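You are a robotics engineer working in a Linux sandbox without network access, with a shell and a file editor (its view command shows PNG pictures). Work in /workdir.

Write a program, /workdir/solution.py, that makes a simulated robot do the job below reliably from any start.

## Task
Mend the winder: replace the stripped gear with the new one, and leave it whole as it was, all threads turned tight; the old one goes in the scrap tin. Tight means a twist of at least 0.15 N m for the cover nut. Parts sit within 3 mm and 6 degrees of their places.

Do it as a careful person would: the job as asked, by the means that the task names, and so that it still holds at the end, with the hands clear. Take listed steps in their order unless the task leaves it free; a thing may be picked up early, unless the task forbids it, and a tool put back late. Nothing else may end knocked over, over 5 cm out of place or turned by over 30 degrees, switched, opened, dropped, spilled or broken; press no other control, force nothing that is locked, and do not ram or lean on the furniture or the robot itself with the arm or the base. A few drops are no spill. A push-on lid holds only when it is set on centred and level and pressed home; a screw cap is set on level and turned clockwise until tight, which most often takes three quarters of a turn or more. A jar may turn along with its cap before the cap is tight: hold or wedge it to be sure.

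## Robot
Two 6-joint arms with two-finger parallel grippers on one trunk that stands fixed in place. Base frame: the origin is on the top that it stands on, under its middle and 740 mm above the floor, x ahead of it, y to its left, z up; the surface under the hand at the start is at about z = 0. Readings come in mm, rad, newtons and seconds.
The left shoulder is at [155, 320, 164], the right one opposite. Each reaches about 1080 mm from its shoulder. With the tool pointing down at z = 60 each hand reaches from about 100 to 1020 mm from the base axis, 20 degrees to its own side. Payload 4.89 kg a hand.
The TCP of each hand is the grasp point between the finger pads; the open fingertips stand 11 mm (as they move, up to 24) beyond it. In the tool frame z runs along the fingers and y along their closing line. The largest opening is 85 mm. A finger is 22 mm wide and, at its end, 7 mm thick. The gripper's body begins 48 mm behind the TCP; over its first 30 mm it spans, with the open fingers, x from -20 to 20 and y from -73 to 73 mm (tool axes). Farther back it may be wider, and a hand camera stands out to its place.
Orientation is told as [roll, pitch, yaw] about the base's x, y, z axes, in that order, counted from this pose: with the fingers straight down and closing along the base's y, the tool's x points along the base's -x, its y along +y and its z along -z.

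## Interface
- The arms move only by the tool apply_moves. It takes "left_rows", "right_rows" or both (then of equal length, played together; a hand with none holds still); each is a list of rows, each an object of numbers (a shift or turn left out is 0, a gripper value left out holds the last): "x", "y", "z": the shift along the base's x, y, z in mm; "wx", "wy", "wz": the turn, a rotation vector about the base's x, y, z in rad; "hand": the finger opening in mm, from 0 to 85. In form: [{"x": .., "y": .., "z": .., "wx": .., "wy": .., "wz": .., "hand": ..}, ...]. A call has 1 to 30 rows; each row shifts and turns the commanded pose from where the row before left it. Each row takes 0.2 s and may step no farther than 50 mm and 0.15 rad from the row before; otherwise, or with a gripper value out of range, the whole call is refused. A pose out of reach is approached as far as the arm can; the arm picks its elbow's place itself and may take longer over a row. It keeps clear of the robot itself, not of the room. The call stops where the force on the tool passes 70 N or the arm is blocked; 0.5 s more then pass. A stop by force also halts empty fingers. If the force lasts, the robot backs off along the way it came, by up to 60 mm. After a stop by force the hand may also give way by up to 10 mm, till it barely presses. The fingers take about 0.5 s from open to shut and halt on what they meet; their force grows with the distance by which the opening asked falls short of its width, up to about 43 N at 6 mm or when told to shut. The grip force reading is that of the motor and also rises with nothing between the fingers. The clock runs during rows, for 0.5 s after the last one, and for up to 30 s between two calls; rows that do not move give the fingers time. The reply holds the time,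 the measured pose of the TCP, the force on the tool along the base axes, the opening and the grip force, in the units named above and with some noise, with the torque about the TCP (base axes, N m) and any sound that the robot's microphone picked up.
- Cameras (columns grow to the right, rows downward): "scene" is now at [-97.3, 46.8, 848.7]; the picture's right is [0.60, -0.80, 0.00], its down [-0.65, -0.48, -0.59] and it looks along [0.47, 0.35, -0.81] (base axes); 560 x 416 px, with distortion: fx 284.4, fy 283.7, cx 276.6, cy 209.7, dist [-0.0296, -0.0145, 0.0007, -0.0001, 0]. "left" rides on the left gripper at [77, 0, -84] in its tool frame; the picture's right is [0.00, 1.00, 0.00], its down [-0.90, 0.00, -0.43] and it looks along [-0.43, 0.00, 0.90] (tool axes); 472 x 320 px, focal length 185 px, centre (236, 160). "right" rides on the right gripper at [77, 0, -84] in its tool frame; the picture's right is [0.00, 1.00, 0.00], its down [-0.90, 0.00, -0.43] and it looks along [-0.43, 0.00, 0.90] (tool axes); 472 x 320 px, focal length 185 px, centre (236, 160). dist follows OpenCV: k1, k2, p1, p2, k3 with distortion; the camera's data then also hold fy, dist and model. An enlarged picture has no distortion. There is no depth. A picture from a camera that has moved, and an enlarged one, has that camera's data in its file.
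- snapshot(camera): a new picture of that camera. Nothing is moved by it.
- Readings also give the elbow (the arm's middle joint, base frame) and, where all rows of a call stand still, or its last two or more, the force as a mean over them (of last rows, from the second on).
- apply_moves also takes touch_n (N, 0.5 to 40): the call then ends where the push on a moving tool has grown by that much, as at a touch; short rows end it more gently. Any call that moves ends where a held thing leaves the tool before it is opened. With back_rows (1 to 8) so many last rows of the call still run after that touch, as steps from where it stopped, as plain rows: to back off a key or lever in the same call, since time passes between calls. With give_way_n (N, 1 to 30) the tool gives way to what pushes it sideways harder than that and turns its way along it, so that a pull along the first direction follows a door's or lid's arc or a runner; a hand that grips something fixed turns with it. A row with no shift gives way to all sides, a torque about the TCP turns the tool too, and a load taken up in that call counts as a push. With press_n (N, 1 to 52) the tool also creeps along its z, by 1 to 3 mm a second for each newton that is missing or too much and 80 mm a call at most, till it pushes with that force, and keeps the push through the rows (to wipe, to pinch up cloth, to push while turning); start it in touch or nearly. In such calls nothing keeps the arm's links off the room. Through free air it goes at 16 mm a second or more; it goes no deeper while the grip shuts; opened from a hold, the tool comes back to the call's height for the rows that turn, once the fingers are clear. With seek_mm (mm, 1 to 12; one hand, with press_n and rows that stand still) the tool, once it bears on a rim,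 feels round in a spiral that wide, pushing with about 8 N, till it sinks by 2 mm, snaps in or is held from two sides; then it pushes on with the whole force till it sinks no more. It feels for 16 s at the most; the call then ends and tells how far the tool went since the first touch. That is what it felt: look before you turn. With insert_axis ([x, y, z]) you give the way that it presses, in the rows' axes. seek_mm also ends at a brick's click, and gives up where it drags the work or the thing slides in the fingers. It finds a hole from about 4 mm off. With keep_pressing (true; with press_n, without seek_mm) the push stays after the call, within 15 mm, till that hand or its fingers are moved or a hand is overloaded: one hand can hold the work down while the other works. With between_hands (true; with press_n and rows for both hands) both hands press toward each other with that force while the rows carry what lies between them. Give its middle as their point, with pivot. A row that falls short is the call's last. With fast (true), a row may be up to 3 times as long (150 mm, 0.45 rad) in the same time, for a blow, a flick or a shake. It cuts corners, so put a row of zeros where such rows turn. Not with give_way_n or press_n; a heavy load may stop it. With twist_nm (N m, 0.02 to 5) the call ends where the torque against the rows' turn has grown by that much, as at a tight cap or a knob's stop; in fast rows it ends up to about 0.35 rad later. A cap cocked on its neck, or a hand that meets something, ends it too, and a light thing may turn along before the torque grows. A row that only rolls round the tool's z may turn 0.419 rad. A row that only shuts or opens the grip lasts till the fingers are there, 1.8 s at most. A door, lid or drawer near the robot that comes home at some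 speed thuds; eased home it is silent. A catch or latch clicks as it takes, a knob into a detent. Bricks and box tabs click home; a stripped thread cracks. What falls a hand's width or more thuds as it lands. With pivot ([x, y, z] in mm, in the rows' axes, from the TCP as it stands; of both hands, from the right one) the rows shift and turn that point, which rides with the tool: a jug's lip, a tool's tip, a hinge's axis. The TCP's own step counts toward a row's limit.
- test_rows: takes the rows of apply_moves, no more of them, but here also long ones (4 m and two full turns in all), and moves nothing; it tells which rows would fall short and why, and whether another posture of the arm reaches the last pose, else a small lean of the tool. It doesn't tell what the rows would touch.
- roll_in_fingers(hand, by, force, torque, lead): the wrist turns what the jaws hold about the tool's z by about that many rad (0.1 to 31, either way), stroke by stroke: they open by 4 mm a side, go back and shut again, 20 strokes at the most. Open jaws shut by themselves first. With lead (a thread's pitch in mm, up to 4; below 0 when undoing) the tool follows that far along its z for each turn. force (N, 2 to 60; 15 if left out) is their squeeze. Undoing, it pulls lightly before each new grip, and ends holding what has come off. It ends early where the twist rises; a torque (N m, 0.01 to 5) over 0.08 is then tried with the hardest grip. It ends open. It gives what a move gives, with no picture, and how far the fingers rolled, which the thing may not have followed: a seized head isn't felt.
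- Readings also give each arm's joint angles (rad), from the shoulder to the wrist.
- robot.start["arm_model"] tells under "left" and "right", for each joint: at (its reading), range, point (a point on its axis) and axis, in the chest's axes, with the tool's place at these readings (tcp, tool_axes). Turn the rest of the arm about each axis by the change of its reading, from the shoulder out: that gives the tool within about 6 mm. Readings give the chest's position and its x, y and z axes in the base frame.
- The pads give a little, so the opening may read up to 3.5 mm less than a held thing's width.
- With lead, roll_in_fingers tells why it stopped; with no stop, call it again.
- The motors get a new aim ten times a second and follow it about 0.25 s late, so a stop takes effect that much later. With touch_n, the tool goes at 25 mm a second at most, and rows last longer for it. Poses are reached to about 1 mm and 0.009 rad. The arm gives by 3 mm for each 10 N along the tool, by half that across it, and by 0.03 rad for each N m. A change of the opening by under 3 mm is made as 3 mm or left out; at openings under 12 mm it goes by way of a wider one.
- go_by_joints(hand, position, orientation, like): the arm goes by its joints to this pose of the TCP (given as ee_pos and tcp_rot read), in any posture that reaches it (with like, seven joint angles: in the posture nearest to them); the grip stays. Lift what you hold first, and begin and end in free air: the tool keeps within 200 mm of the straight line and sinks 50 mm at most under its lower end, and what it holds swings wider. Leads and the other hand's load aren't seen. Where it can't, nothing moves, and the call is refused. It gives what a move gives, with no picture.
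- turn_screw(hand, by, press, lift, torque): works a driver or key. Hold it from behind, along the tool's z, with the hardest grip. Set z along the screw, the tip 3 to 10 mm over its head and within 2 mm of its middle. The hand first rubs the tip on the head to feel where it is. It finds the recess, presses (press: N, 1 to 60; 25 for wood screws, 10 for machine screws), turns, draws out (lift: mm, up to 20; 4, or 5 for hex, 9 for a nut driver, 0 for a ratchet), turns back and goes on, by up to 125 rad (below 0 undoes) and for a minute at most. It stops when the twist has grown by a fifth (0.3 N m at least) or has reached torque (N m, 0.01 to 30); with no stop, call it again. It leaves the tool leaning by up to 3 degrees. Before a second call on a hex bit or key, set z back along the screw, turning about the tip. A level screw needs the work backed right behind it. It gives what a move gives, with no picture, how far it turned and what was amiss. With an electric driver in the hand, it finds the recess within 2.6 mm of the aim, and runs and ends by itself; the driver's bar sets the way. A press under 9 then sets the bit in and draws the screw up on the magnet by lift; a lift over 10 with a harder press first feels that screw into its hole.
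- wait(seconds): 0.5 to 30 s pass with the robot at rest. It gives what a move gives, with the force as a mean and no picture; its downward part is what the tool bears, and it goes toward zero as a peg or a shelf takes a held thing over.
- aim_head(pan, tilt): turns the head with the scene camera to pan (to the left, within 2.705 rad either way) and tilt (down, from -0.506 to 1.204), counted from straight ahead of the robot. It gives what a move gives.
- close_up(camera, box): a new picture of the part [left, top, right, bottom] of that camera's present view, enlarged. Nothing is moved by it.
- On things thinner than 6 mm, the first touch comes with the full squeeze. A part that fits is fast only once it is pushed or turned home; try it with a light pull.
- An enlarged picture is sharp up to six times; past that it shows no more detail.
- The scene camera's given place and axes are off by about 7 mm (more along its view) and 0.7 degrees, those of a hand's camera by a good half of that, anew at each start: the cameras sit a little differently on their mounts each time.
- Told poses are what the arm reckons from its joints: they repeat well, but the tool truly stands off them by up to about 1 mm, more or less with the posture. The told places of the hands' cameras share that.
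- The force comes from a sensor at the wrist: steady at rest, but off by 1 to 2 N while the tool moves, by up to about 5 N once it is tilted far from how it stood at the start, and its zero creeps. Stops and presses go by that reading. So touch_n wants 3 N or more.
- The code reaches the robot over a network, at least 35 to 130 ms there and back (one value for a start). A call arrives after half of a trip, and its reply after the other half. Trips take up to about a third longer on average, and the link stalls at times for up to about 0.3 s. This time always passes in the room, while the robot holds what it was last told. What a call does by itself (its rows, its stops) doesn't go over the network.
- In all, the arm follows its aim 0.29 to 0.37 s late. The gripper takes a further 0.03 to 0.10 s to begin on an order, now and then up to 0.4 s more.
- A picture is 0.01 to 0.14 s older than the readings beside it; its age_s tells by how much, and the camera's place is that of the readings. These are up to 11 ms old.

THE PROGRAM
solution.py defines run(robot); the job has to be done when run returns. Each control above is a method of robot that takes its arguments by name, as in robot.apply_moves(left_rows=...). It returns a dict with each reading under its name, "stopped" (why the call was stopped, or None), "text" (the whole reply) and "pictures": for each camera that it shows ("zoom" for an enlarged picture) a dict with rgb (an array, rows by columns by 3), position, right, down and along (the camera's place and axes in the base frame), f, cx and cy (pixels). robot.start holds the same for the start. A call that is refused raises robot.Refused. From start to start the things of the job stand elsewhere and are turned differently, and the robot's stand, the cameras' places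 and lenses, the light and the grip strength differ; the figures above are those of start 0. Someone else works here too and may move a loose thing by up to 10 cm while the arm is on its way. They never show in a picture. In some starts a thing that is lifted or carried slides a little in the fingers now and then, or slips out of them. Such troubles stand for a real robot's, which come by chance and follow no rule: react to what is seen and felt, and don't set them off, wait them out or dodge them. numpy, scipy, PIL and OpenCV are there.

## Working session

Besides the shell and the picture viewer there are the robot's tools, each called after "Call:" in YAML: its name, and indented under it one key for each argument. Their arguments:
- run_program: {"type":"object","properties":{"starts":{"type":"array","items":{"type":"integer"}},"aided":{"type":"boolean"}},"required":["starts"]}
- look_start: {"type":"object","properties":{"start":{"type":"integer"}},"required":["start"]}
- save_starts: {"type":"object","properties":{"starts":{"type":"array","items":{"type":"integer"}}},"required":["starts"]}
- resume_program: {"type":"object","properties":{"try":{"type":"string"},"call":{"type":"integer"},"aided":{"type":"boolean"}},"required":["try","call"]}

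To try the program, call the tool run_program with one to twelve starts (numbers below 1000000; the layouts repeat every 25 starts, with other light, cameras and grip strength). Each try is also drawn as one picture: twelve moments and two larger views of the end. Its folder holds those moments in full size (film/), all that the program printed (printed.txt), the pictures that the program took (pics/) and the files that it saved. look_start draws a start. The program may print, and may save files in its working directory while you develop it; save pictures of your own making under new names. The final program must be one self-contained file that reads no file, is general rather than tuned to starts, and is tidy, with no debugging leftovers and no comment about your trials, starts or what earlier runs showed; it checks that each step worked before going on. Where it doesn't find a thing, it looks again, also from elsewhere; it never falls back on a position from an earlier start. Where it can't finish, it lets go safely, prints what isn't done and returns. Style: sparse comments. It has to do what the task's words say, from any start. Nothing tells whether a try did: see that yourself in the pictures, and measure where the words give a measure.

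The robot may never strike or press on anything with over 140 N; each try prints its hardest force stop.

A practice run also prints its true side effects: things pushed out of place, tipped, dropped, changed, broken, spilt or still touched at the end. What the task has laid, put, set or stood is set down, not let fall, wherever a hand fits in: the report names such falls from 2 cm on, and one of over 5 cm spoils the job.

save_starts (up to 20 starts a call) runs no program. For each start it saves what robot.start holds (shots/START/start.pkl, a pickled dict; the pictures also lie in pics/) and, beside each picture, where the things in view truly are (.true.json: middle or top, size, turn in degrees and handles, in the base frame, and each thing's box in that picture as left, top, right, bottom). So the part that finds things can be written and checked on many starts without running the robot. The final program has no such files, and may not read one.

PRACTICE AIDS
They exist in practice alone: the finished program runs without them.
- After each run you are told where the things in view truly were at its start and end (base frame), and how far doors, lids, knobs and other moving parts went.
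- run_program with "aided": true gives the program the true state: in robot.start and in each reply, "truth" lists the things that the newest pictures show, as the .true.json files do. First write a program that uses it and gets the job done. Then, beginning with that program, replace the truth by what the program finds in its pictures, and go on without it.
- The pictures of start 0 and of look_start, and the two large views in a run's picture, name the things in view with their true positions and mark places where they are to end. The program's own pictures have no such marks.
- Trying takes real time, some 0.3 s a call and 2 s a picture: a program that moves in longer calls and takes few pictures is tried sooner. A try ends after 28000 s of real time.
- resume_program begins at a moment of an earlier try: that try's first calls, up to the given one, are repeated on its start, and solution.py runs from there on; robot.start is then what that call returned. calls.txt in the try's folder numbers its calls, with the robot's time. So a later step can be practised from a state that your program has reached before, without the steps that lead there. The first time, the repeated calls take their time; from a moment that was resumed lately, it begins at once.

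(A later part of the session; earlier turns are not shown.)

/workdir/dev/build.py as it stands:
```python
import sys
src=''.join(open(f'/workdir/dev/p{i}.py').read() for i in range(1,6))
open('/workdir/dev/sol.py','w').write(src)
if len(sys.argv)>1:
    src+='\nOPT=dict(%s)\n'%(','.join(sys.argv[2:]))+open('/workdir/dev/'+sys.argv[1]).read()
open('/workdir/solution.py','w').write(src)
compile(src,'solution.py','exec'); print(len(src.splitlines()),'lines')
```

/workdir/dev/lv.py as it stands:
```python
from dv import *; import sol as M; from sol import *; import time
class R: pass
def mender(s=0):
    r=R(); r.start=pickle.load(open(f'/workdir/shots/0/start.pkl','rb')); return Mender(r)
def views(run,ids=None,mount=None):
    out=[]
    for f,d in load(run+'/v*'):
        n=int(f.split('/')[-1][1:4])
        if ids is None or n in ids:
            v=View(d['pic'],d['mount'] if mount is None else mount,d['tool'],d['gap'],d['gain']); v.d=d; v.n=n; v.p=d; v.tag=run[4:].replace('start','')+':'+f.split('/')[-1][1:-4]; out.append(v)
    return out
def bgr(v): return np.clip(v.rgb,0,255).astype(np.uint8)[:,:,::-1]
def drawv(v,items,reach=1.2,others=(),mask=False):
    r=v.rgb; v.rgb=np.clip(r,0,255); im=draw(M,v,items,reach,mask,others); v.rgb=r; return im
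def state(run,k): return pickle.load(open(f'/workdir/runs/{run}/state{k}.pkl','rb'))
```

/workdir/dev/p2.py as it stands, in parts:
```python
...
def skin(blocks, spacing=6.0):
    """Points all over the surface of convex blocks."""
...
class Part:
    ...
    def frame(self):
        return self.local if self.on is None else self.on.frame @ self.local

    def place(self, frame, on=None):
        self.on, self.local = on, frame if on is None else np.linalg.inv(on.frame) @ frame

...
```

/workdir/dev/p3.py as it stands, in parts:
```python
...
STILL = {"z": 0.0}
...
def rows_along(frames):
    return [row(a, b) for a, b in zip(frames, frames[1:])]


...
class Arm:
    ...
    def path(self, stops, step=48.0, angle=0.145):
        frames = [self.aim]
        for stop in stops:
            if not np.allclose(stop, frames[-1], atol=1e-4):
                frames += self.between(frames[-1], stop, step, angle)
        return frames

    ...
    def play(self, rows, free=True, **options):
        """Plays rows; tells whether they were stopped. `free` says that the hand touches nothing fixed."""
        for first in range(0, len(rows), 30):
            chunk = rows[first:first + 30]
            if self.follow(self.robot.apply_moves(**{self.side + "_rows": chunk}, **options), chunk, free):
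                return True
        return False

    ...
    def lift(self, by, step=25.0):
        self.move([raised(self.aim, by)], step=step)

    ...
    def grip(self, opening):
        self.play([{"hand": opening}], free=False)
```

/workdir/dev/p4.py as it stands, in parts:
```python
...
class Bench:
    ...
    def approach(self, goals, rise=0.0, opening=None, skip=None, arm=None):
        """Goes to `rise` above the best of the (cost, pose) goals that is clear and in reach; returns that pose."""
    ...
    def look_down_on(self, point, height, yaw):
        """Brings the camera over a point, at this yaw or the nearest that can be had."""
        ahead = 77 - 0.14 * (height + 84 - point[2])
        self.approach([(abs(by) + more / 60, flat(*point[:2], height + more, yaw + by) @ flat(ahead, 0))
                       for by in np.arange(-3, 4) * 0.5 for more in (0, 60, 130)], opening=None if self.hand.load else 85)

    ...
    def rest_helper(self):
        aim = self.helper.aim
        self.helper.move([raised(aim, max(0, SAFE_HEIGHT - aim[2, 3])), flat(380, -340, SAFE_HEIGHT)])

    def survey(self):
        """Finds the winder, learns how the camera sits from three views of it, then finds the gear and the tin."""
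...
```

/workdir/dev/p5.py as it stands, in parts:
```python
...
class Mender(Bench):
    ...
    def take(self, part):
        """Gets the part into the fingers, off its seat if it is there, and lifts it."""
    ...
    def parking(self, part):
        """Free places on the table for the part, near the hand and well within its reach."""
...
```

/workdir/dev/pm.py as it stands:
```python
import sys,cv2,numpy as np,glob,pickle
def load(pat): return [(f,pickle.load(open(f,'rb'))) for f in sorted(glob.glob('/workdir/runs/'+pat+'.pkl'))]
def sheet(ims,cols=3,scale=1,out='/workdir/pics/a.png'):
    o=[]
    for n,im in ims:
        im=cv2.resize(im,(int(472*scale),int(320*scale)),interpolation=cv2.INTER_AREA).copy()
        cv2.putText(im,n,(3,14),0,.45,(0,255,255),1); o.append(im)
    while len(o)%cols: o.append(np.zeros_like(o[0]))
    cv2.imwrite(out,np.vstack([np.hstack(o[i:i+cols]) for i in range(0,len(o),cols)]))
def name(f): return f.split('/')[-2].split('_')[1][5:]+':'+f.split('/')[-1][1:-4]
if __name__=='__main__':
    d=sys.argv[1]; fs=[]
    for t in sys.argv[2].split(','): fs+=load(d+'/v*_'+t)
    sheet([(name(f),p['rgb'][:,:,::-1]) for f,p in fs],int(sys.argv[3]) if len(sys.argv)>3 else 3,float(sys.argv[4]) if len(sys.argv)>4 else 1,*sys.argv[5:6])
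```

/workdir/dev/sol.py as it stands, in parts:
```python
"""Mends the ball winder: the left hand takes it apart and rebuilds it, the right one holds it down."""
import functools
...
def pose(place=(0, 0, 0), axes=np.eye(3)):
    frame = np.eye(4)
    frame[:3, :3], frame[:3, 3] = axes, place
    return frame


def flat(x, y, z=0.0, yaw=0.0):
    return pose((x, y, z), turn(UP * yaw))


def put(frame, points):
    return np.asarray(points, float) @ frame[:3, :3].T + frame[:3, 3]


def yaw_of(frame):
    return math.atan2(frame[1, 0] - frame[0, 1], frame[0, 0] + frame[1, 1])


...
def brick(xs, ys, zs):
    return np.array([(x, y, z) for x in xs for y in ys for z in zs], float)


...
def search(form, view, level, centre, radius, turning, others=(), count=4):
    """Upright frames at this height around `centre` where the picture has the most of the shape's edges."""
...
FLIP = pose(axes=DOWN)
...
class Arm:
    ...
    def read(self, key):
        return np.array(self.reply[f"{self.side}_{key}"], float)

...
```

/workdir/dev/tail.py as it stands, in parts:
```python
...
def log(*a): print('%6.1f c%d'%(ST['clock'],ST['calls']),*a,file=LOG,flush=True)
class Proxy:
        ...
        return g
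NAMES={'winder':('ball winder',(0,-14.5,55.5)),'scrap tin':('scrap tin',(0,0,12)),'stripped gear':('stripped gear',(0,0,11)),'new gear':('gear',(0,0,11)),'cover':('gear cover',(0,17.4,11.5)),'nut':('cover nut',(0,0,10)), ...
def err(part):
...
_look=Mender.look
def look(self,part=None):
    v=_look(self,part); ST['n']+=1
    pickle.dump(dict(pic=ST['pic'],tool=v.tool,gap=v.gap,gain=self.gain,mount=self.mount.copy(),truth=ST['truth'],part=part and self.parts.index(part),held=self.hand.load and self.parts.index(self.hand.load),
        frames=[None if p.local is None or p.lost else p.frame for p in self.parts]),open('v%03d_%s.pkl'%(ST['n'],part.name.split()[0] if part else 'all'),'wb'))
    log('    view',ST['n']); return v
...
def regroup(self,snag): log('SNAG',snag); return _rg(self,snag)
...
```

```bash
cd /workdir/runs; sed -n '/ c208 /,/ c290 /p' 016_start32/log.txt | grep -v "view\|  test" | cut -c1-150 | grep -v "mv l 1  p" | head -48
```

```text
 292.1 c208     < check_hold new gear True at [260.2 250.5  50.2] y-45 t0 ERR [-0.8  0.6 -0.8] true y231 t0 [(0.56, 0.78)] d [0.06 0.17 0.  ] [-0.  0.
 292.1 c208   < bring new gear  at [260.2 250.5  50.2] y-45 t0 ERR [-0.8  0.6 -0.8] true y231 t0  
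 292.1 c208   > offer new gear
 293.6 c209       mv l 2  p [260.7, 251.0, 80.4] [0.0, 0.0, 1.567] F [-0.2, 0.0, 0.0] Mz 0.01 g 20.0  
 295.0 c210       mv l 8 {'touch_n': 4.0} p [260.0, 251.0, 73.5] [0.005, 0.0, 1.567] F [0.0, 0.0, 0.0] Mz 0.0 g 20.0  row 4 (left hand): the force on 
 297.9 c212       mv l 2  p [260.2, 250.0, 76.6] [0.0, -0.005, 1.568] F [0.3, 0.0, -0.6] Mz 0.0 g 20.0  
 299.1 c213       mv l 7 {'touch_n': 4.0} p [259.6, 250.4, 73.9] [0.0, -0.007, 1.567] F [-0.7, 0.1, -0.7] Mz 0.0 g 20.0  row 3 (left hand): the force 
 301.2 c215       mv l 2  p [261.1, 250.2, 77.2] [0.0, -0.006, 1.567] F [-0.4, -0.1, -0.7] Mz -0.01 g 20.0  
 302.3 c216       mv l 7 {'touch_n': 4.0} p [260.4, 250.3, 75.5] [0.0, -0.006, 1.567] F [-0.3, 0.1, -1.1] Mz 0.01 g 20.0  row 3 (left hand): the force
 304.4 c218       mv l 2  p [260.5, 251.8, 78.4] [0.0, -0.005, 1.559] F [-0.2, 0.0, -0.5] Mz 0.0 g 20.0  
 305.6 c219       mv l 7 {'touch_n': 4.0} p [260.1, 251.6, 75.0] [0.002, -0.005, 1.559] F [-1.2, -1.2, 0.1] Mz 0.0 g 20.0  row 3 (left hand): the forc
 307.7 c221       mv l 2  p [260.4, 249.7, 78.4] [0.005, 0.0, 1.567] F [0.1, 0.2, -0.6] Mz -0.01 g 20.0  
 308.9 c222       mv l 7 {'touch_n': 4.0} p [260.2, 250.1, 74.3] [0.009, -0.001, 1.567] F [-1.9, 2.3, 0.4] Mz 0.0 g 20.0  row 3 (left hand): the force
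 311.0 c224       mv l 2  p [259.8, 251.5, 77.2] [-0.003, -0.001, 1.567] F [-0.2, 0.3, -0.2] Mz 0.0 g 20.0  
 312.2 c225       mv l 7 {'touch_n': 4.0} p [259.7, 251.2, 74.3] [-0.005, -0.001, 1.567] F [-0.6, 0.2, -0.7] Mz -0.02 g 20.0  row 3 (left hand): the f
 314.3 c227       mv l 2  p [259.7, 249.6, 77.3] [-0.003, -0.001, 1.567] F [-0.1, 0.3, -0.8] Mz -0.02 g 20.0  
 315.4 c228       mv l 7 {'touch_n': 4.0} p [259.9, 249.8, 74.8] [-0.003, -0.003, 1.567] F [-1.1, 1.1, -0.4] Mz 0.0 g 20.0  row 3 (left hand): the for
 317.5 c230       mv l 2  p [260.6, 252.6, 78.1] [0.009, -0.002, 1.559] F [0.0, -0.3, -0.5] Mz 0.0 g 20.0  
 318.7 c231       mv l 7 {'touch_n': 4.0} p [260.4, 251.7, 75.0] [0.011, 0.0, 1.559] F [-0.7, -1.0, 0.5] Mz -0.01 g 20.0  row 3 (left hand): the force
 320.8 c233       mv l 2  p [259.5, 252.7, 78.0] [0.002, -0.009, 1.567] F [-0.1, -0.2, -0.6] Mz -0.01 g 20.0  
 321.9 c234       mv l 7 {'touch_n': 4.0} p [259.5, 252.6, 75.9] [0.002, -0.007, 1.567] F [-0.4, -0.7, 0.1] Mz 0.0 g 20.0  row 3 (left hand): the forc
 324.0 c236       mv l 2  p [259.9, 248.5, 79.0] [-0.005, -0.002, 1.567] F [0.1, 0.3, -0.5] Mz 0.0 g 20.0  
 325.2 c237       mv l 8 {'touch_n': 4.0} p [259.7, 249.5, 76.0] [-0.005, -0.002, 1.567] F [0.0, 0.4, -0.3] Mz -0.01 g 20.0  row 3 (left hand): the fo
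 327.3 c239       mv l 2  p [261.6, 250.6, 78.6] [0.007, -0.002, 1.567] F [0.1, 0.3, -0.4] Mz -0.02 g 20.0  
 328.5 c240       mv l 8 {'touch_n': 4.0} p [261.1, 250.4, 75.4] [0.01, -0.002, 1.567] F [-1.9, -0.3, 0.7] Mz 0.01 g 20.0  row 3 (left hand): the forc
 330.6 c242       mv l 2  p [259.0, 251.2, 78.4] [0.002, -0.009, 1.567] F [-0.4, 0.2, -0.6] Mz 0.0 g 20.0  
 331.8 c243       mv l 7 {'touch_n': 4.0} p [259.2, 250.9, 73.7] [0.0, -0.005, 1.567] F [0.0, 0.0, -0.7] Mz 0.0 g 20.0  row 3 (left hand): the force o
 333.9 c245       mv l 2  p [260.6, 249.3, 76.3] [0.0, -0.005, 1.567] F [-0.1, 0.3, -0.9] Mz -0.02 g 20.0  
 335.1 c246       mv l 7 {'touch_n': 4.0} p [260.0, 249.7, 74.8] [0.002, -0.007, 1.567] F [-1.8, 2.3, 0.2] Mz 0.01 g 20.0  row 3 (left hand): the forc
 337.1 c248       mv l 2  p [261.4, 251.3, 77.5] [0.0, -0.005, 1.559] F [-0.2, -0.3, -0.9] Mz 0.0 g 20.0  
 338.3 c249       mv l 7 {'touch_n': 4.0} p [260.9, 251.0, 75.2] [0.004, -0.003, 1.559] F [-0.6, 0.0, -0.2] Mz 0.0 g 20.0  row 3 (left hand): the forc
 339.2 c250 SNAG the new gear did not go onto its place
 339.2 c250   > regroup 
 342.0 c251       mv l 10 {'touch_n': 10} p [261.0, 251.5, 116.9] [-0.002, 0.004, 1.557] F [-0.2, 0.3, -0.8] Mz 0.0 g 20.0  
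 342.0 c251   < regroup     
 342.0 c251   > bring new gear
 343.3 c253       mv l 2  p [259.8, 250.3, 87.1] [0.003, -0.004, 1.566] F [-0.2, 0.2, 0.0] Mz 0.01 g 20.0  
 343.3 c254     < sight winder True at [259.8 250.8   0. ] y-0 t0 ERR [-0.3  0.3  0.5] true y0 t0 [(0.93, 0.41)] 
 343.3 c255     < check_hold new gear True at [259.5 250.3  50.4] y-45 t0 ERR [-0.5  0.2 -0.6] true y231 t0 [(0.56, 0.78)] d [0.07 0.03 0.  ] [-0. -0.
 343.3 c255   < bring new gear  at [259.5 250.3  50.4] y-45 t0 ERR [-0.5  0.2 -0.6] true y231 t0  
 343.3 c255   > offer new gear
 344.8 c256       mv l 2  p [260.5, 251.2, 81.1] [0.003, -0.004, 1.566] F [-0.2, 0.2, 0.0] Mz 0.02 g 20.0  
 346.2 c257       mv l 8 {'touch_n': 4.0} p [259.8, 250.8, 73.6] [0.003, -0.004, 1.567] F [-0.4, -0.1, -0.9] Mz 0.01 g 20.0  row 4 (left hand): the fo
 348.2 c259       mv l 2  p [260.7, 251.6, 76.4] [0.003, -0.004, 1.566] F [-0.3, 0.1, -0.7] Mz 0.0 g 20.0  
 349.4 c260       mv l 7 {'touch_n': 4.0} p [260.0, 251.1, 73.7] [0.007, 0.0, 1.566] F [-2.4, -2.2, -1.3] Mz 0.0 g 20.0  row 3 (left hand): the force 
 351.5 c262       mv l 2  p [261.4, 250.9, 77.5] [-0.003, -0.01, 1.567] F [0.1, 0.0, -1.1] Mz 0.0 g 20.0  
 352.7 c263       mv l 7 {'touch_n': 4.0} p [260.5, 250.8, 74.6] [0.002, -0.008, 1.567] F [-0.8, 0.0, -0.2] Mz -0.01 g 20.0  row 3 (left hand): the fo
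 354.7 c265       mv l 2  p [260.6, 252.0, 77.9] [-0.003, -0.003, 1.566] F [0.1, 0.0, -0.4] Mz 0.01 g 20.0  
```

```bash
cd /workdir/dev; cat > t14.py <<'E'
import re,glob,numpy as np,pickle,sys
from sol import *
name=sys.argv[1]; tn={'new gear':'gear','cover':'gear cover','nut':'cover nut','core':'winding core'}[name]
for run in sorted(glob.glob('/workdir/runs/01[56]_*')):
    L=open(run+'/log.txt').read().split('\n'); on=False; view=None
    for l in L:
        m=re.search(r'view (\d+)',l)
        if m: view=int(m.group(1))
        if '> offer '+name in l:
            on=True; d=pickle.load(open(glob.glob(run+'/v%03d_*'%view)[0],'rb'))
            T=d['truth']; hand=d['tool']@FLIP
            g=min([t for t in T if t['name']==tn],key=lambda t:np.linalg.norm(t['centre']-hand[:3,3])); w=[t for t in T if t['name']=='ball winder'][0]
            W=flat(*w['centre'][:2],0,np.radians(w['yaw']+90))@flat(0,14.5)
            o={'new gear':(0,0,11),'cover':(0,17.4,11.5),'nut':(0,0,10),'core':(0,0,39)}[name]
            loc=put(np.linalg.inv(hand),g['centre'])-(np.linalg.inv(hand)[:3,:3]@np.array(o)); out=[]
        elif on and 'touch_n' in l:
            p=eval(re.search(r' p (\[.*?\])',l).group(1)); r=eval(re.search(r'\] (\[.*?\]) F',l).group(1))
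            H=pose(p,Rotation.from_euler('xyz',r).as_matrix()); q=put(np.linalg.inv(W),put(H,loc))
            if name=='nut': q[0]-=54*np.sign(q[0])
            if name=='core': q[1]-=40
            out.append('(%.1f %.1f %.1f)'%tuple(q))
        elif on and ('< offer' in l or 'SNAG' in l): on=False; print(run[-11:],'t%.0f'%g['tilt'],' '.join(out[:7]+['..']*(len(out)>8)+out[7:][-1:]))
E
python3 t14.py "new gear"
```

```text
/015_start2 t0 (-1.4 1.5 38.3) (-0.2 1.1 38.4) (-0.9 1.7 38.6) (-1.3 0.4 20.1)
/015_start4 t0 (-0.2 1.4 36.8) (0.8 1.7 38.5) (-0.2 2.9 39.5) (-0.3 1.5 19.7)
016_start25 t0 (-0.8 0.4 19.8)
016_start26 t0 (-0.1 0.8 20.1)
016_start27 t0 (0.5 0.1 19.7)
016_start32 t0 (-0.2 -0.3 37.4) (-0.4 -0.6 37.8) (0.4 -0.7 39.4) (-0.0 0.5 38.9) (-0.2 -1.1 38.2) (-0.2 -0.0 38.2) (-0.0 -1.3 38.7) .. (0.7 -0.1 39.1)
016_start32 t0 (-0.6 -0.1 37.4) (-0.6 0.1 37.5) (0.1 0.1 38.4) (0.3 0.8 39.1) (-0.4 -0.9 38.3) (-1.0 0.2 20.3)
016_start33 t0 (0.6 0.8 19.4)
016_start35 t0 (0.2 -0.7 18.7)
016_start38 t0 (-0.0 1.6 39.5) (-0.1 0.1 37.9) (0.8 1.2 39.5) (-0.1 1.9 39.8) (-0.2 0.3 38.0) (0.1 2.6 39.5) (0.2 0.9 39.0) .. (0.2 0.2 37.0)
016_start38 t2 (0.3 -0.6 38.0) (-0.3 0.8 39.6) (-0.2 0.3 38.4) (0.0 -0.8 33.6) (-0.1 -0.5 36.2) (-0.1 3.4 39.5) (0.5 1.4 37.4) .. (-0.0 0.0 30.4)
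016_start38 t5 (-0.5 -0.9 29.5) (-0.3 -0.7 29.7) (-0.2 -0.7 32.0) (-0.5 -0.4 34.9) (-0.2 -0.6 29.3) (-0.3 -0.8 32.8) (-0.5 -0.5 32.9) .. (-0.6 -0.8 31.6)
016_start38 t1 (-0.1 0.4 38.7) (0.1 1.0 39.3) (-0.3 -0.7 24.5) (-0.1 -0.6 27.1) (-0.0 -0.2 29.6) (-0.4 -0.5 20.2)
016_start39 t0 (-0.2 0.7 20.0)
016_start44 t0 (-1.0 0.9 37.5) (-0.3 1.0 37.8) (1.8 1.4 40.5) (0.4 1.8 39.2) (-1.0 0.9 29.7) (-0.6 0.9 31.3) (-0.6 0.2 32.8) .. (-0.7 0.9 24.6)
016_start46 t0 (-0.7 0.6 37.7)
016_start49 t0 (-0.3 1.1 20.3)
```

```bash
cd /workdir/dev; for p in cover nut core; do echo $p; python3 t14.py $p; done
```

```text
cover
/015_start2 t0 (0.2 1.4 43.2)
/015_start4 t0 (0.8 0.6 42.4)
016_start25 t0 (-0.5 0.9 43.2)
016_start26 t0 (0.8 1.3 43.3)
016_start27 t0 (0.2 0.7 42.6)
016_start32 t0 (0.3 0.3 42.7)
016_start33 t0 (-0.5 0.1 42.9)
016_start35 t0 (1.0 -1.1 43.0)
016_start38 t0 (-0.0 -0.3 42.7)
016_start39 t0 (0.4 0.9 43.3)
016_start44 t0 (0.3 0.7 51.4) (0.5 0.8 51.5) (0.3 1.2 50.9) (0.5 1.5 53.2) (0.5 0.2 54.8) (3.1 0.1 56.1) (1.1 2.6 55.5) .. (0.8 -1.9 55.5)
016_start44 t0 (0.0 0.6 43.3)
016_start49 t0 (0.0 0.5 43.6)
nut
/015_start2 t0 (-1.4 0.7 55.5) (-1.3 0.5 54.4)
/015_start2 t0 (-0.5 -1.0 55.1)
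/015_start4 t0 (-0.4 1.0 54.2)
/015_start4 t0 (-0.8 1.1 54.4)
016_start25 t0 (0.7 -0.0 54.4)
016_start25 t0 (0.4 0.5 55.1)
016_start26 t0 (0.8 0.6 54.4)
016_start26 t0 (1.5 0.1 53.6)
016_start27 t0 (-0.3 1.2 54.4)
016_start27 t0 (0.6 1.0 53.8)
016_start32 t0 (-0.6 -0.2 56.2)
016_start32 t0 (0.7 0.2 53.1)
016_start33 t0 (-0.4 1.4 53.9)
016_start33 t0 (-0.7 1.2 54.1)
016_start35 t0 (0.8 -0.6 54.1)
016_start35 t0 (1.0 -0.3 54.8)
016_start38 t0 (0.0 0.8 53.5)
016_start38 t1 (0.1 0.9 54.3)
016_start39 t0 (-0.4 1.3 54.1)
016_start39 t0 (0.1 0.2 54.2)
016_start44 t0 (-0.3 -0.1 53.8)
016_start44 t1 (-0.2 -1.0 54.7)
016_start49 t1 (-1.2 0.2 56.1)
016_start49 t0 (-1.5 1.1 54.9)
core
/015_start2 t0 (-0.1 -0.6 53.0)
/015_start2 t0 (0.3 0.4 53.9)
/015_start2 t0 (0.1 -0.5 53.8)
/015_start2 t0 (-0.0 -0.7 53.6)
/015_start2 t1 (0.3 0.4 54.5)
/015_start2 t2 (2.0 0.6 53.3)
016_start25 t0 (1.2 0.3 54.0)
016_start26 t0 (0.8 -0.0 53.1)
016_start27 t0 (-0.2 1.2 53.1)
016_start32 t0 (0.1 -0.5 53.5)
016_start33 t0 (0.3 1.3 52.9) (-0.6 2.2 52.8) (-0.7 2.4 52.7) (-0.7 1.4 53.0) (-0.5 2.6 52.9) (-0.8 3.4 52.9) (-0.8 2.0 52.9) .. (-1.7 0.7 53.7)
016_start33 t0 (-0.2 1.3 53.4) (0.1 1.9 53.3) (-0.2 3.0 53.5) (-0.1 1.2 53.5) (-0.1 0.2 53.5) (-0.7 1.6 53.5) (0.2 2.1 53.6) .. (-0.8 1.4 53.5)
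016_start33 t1 (0.4 1.9 53.3) (-0.4 2.4 53.2) (0.4 1.2 53.6) (-0.0 2.5 53.3) (0.1 1.6 53.5) (0.3 2.6 53.3) (-0.2 1.0 53.4) .. (0.1 0.3 53.3)
016_start33 t1 (-1.1 -0.2 53.2)
016_start35 t0 (1.6 -0.2 52.9)
016_start38 t0 (0.7 -0.2 53.4)
016_start39 t0 (1.2 -0.5 53.4)
016_start44 t0 (1.4 0.2 54.1)
016_start49 t0 (-0.6 0.9 52.8)
```

```bash
cd /workdir/dev; cat dv.py | head -40; pip list 2>/dev/null | grep -i "mujoco\|bullet\|numba\|scikit\|torch\|opencv\|scipy\|numpy"; nproc; python3 - <<'E'
from lv import *
vs=views('016_start47')
ids=[v.n for v in vs if v.d['frames'][4] is None and v.d['frames'][0] is not None and v.n>10][:3]
print(ids)
sel=[v for v in vs if v.n in ids]
t=[t for t in sel[0].d['truth'] if t['name']=='gear cover'][0]; print(t)
sel+= [v for v in views('016_start46') if v.d['frames'][3] is None and v.n>20][:3]
sheet([(v.tag,bgr(v)) for v in sel],3,1.3)
E
```

```text
import sys; sys.path.insert(0,'/workdir/dev')
from pm import *
import numpy as np, cv2
from scipy.spatial.transform import Rotation
np.set_printoptions(precision=2,suppress=True,linewidth=200)
def mk(M,p,mount=np.zeros(6)):
    v=M.View(p,mount,M.pose(p['tcp'],Rotation.from_euler('xyz',p['rpy']).as_matrix()@M.DOWN),float(p['gap'])); v.p=p; return v
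def draw(M,v,items,reach=1.2,mask=True,others=()):
    im=cv2.resize(v.rgb[:,:,::-1].astype(np.uint8),None,fx=2,fy=2,interpolation=cv2.INTER_CUBIC)
    roof=v.roof_with([M.put(f,b) for m,f in items for b in m.blocks]+list(others))
    if mask:
        e=cv2.resize(roof,None,fx=2,fy=2,interpolation=cv2.INTER_NEAREST); im[cv2.dilate(e,np.ones((2,2)))-e>.5]=(255,0,255)
    for m,f in items:
        pts,sl,miss,w,us,_=M.match(m.edges,f,v,roof,reach)
        for u,o,s in zip(v.project(pts),(w>0)&(abs(miss)<.6*reach),us):
            if s: cv2.circle(im,(int((u[0]*2+.5)*16),int((u[1]*2+.5)*16)),24,(0,255,0) if o else (0,0,255),-1,cv2.LINE_AA,4)
    return im
def tr(p,name,near=None):
    ts=[t for t in p['truth'] if t['name']==name and 'centre' in t]
    if not ts: return None
    return ts[0] if near is None else min(ts,key=lambda t:np.linalg.norm(np.array(t['centre'])[:2]-near[:2]))
def dimfit(M,form,D0,inst,fixed=(),reaches=(4,3,2,2,1.5,1.5,1.2,1.2),sd=1.5):
    """inst: [frame, views, spread, others]"""
    keys=[k for k in D0 if k not in fixed]; D=dict(D0); n=len(inst); x=np.zeros(6*n+len(keys))
    sig=np.maximum(np.r_[np.concatenate([i[2] for i in inst]),np.full(len(keys),sd)],1e-6)
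    for reach in reaches:
        J=[];E=[];W=[];U=[]; F=form(D); Fs=[form(dict(D,**{k:D[k]+.01})) for k in keys]
        for i,(fr,views,_,oth) in enumerate(inst):
            for v in views:
                pts,sl,miss,w,us,_=M.match(F.edges,fr,v,v.roof_with([M.put(fr,b) for b in F.blocks]+list(oth)),reach); j=np.zeros((len(pts),len(x)))
                j[:,6*i:6*i+6]=np.hstack([sl@fr[:3,:3],np.cross(pts-fr[:3,3],sl)@fr[:3,:3]])
                for k,G in enumerate(Fs): j[:,6*n+k]=np.sum((M.outline(G.edges,fr,v)[0]-pts).clip(-.02,.02)*sl,1)*100
                J.append(j);E.append(miss);W.append(w);U.append(us)
        J,E,W,U=map(np.concatenate,(J,E,W,U)); st=np.zeros(len(x))
        for wd in (reach,reach/2,reach/3,reach/4):
            w=W/(1+((E-J@st)/wd)**2)**2/.5
            st=np.linalg.solve((J.T*w)@J+np.diag(sig**-2),(J.T*w)@E-x/sig**2)
        x+=st
        for i in range(n): inst[i][0]=inst[i][0]@M.pose(st[6*i:6*i+3],M.turn(st[6*i+3:6*i+6]))
        for k,key in enumerate(keys): D[key]+=st[6*n+k]
2
[32, 33, 34]
{'name': 'gear cover', 'centre': [310.0, 171.0, 56.0], 'size': [77.0, 136.0, 23.0], 'yaw': -91.0, 'tilt': 24, 'foot_top_z': [30.0, 82.0]}
```

View /workdir/pics/a.png

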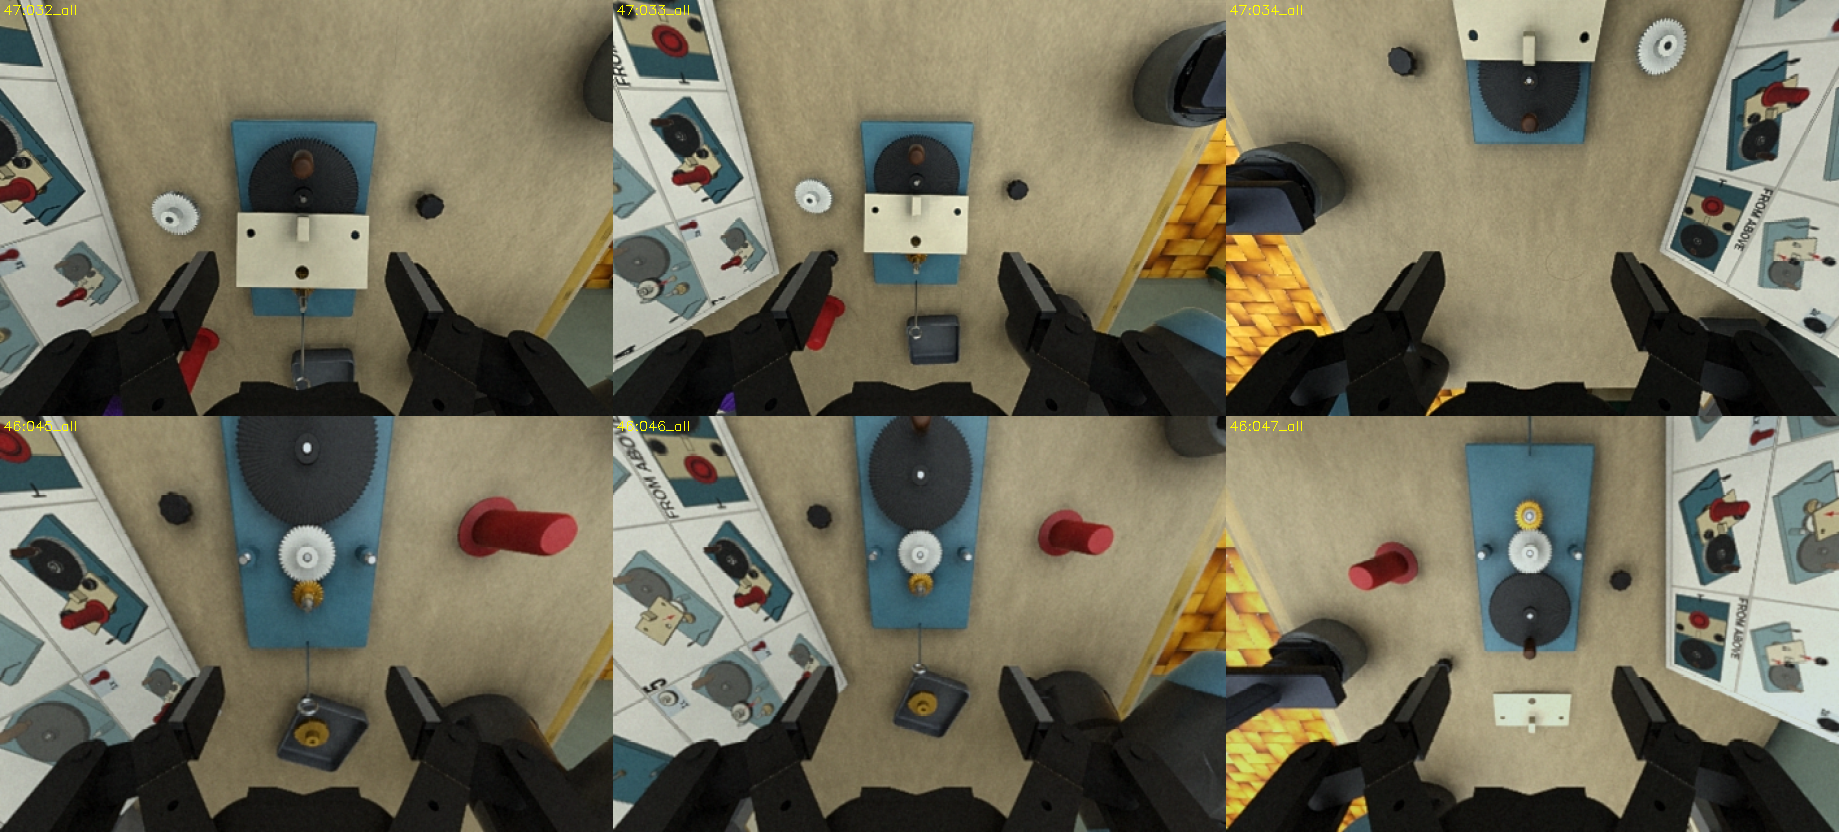

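```bash
cd /workdir/dev; cat tail.py > tail_drop.py; cat >> tail_drop.py <<'E'
RNG=np.random.default_rng()
def drop(self,part):
    hand=self.hand; loose=np.linalg.inv(part.local)
    goals=[(cost+0.3*abs(by),flat(*spot,0,yaw_of(part.frame)+by)@loose) for cost,spot in self.parking(part) for by in np.arange(-3,4)*math.pi/4]
    mv=hand.move; got=[]
    hand.move=lambda stops,opening=None,step=48.0: got.append(stops)
    try: self.approach(goals,14)
    finally: del hand.move
    fr=hand.path(got[0],4.0); d=np.array([np.linalg.norm((f-fr[0])[:2,3]) for f in fr])
    want=RNG.uniform(3,{'core':110,'nut':45,'cover':90}.get(part.name,90)); k=max(1,int(np.argmax(d>want)) or len(fr)-1)
    pre=fr[:k+1]; n=len(pre); pts=pre[::6]+[pre[-1]]
    rows=rows_along(pts); part.place(pre[-1]@part.local); hand.load=None
    rows[-1]['hand']=min(85,part.width+25); hand.play(rows+[STILL]*3); hand.lift(60)
    log('DROP',part.name,'%.0f'%want,part.frame[:3,3].round(0))
    last=part.frame[:3,3]*(1,1,0); part.lost=True
    yaw=yaw_of(hand.aim); self.look_down_on(last,190,yaw); self.look()
    n,o=NAMES[part.name]; ts=[t for t in ST['truth'] if t['name']==n and 'centre' in t]
    if part in self.nuts and len(ts)>1:
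        other=[x for x in self.nuts if x is not part][0]; oc=getattr(other,'tc',put(other.frame,(0,0,10)))
        ts=[max(ts,key=lambda t:np.linalg.norm(t['centre']-oc))]
    if not ts: print(part.name,'unseen'); return
    c=np.array(ts[0]['centre']); part.tc=c; rel=put(np.linalg.inv(self.winder.frame),c).round(0)
    print(part.name,'%.0f'%want,rel,'t',ts[0]['tilt'])
    pics=[]; yaw=yaw_of(hand.aim)
    for off in ((0,100),(-80,0),(0,-100),(70,0)):
        try: self.look_down_on(put(flat(c[0],c[1],0,yaw),(*off,0)),170,yaw)
        except Snag: continue
        w=_look(self); wp=ST['pic']; tr=ST['truth']
        part.place(flat(*c-(0,0,part.height/2))); pp=part.points; part.points=brick(*[(-part.radius*1.3-8,part.radius*1.3+8)]*2,(0,part.height))
        z=_look(self,part); part.points=pp
        pics.append(dict(wide=wp,zoom=ST['pic'],tool=w.tool,gap=w.gap))
    pickle.dump(dict(pics=pics,gain=self.gain,mount=self.mount.copy(),truth=tr,true=ts[0],last=last,part=self.parts.index(part),
        frames=[None if p.local is None or p.lost else p.frame for p in self.parts]),open('drop%d.pkl'%self.parts.index(part),'wb'))
    r=part.radius; self.table.points=np.vstack([self.table.points,c+skin([brick((-r/2,r/2),(-r/2,r/2),(-8,8))])])
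def dropped(self,part):
    self.take(part); drop(self,part)
def dropnew(self):
    g=self.new; self.take(g); w=self.winder.frame; a=RNG.uniform(-1,1,2)*(65,60)
    self.approach([(abs(by),flat(*put(w,(*a,0))[:2],z,yaw_of(g.frame)+by)@np.linalg.inv(g.local)) for by in (0,1,-1) for z in (60,80,100)])
    self.parking=lambda p:[(0,put(w,(150,0,0))[:2]),(0,put(w,(-150,0,0))[:2]),(0,put(w,(0,-220,0))[:2])]
    RNG2=globals()['RNG']; globals()['RNG']=type('R',(),{'uniform':staticmethod(lambda a,b:3)})
    drop(self,g)
def run(robot):
    ST['truth']=robot.start.get('truth'); m=Mender(Proxy(robot)); m.rest_helper(); m.survey()
    for f,a in [(dropped,(p,)) for p in (m.core,*m.nuts,m.cover)]+[(dropnew,())]:
        try: f(m,*a)
        except Snag as s:
            print('snag',s); m.regroup(s)
            if m.hand.load: m.hand.load.lost=True; m.hand.load=None; m.hand.grip(85); m.hand.lift(50)
        except Exception: print(traceback.format_exc()[-500:]); break
E
python3 build.py tail_drop.py
```

```text
1323 lines
```

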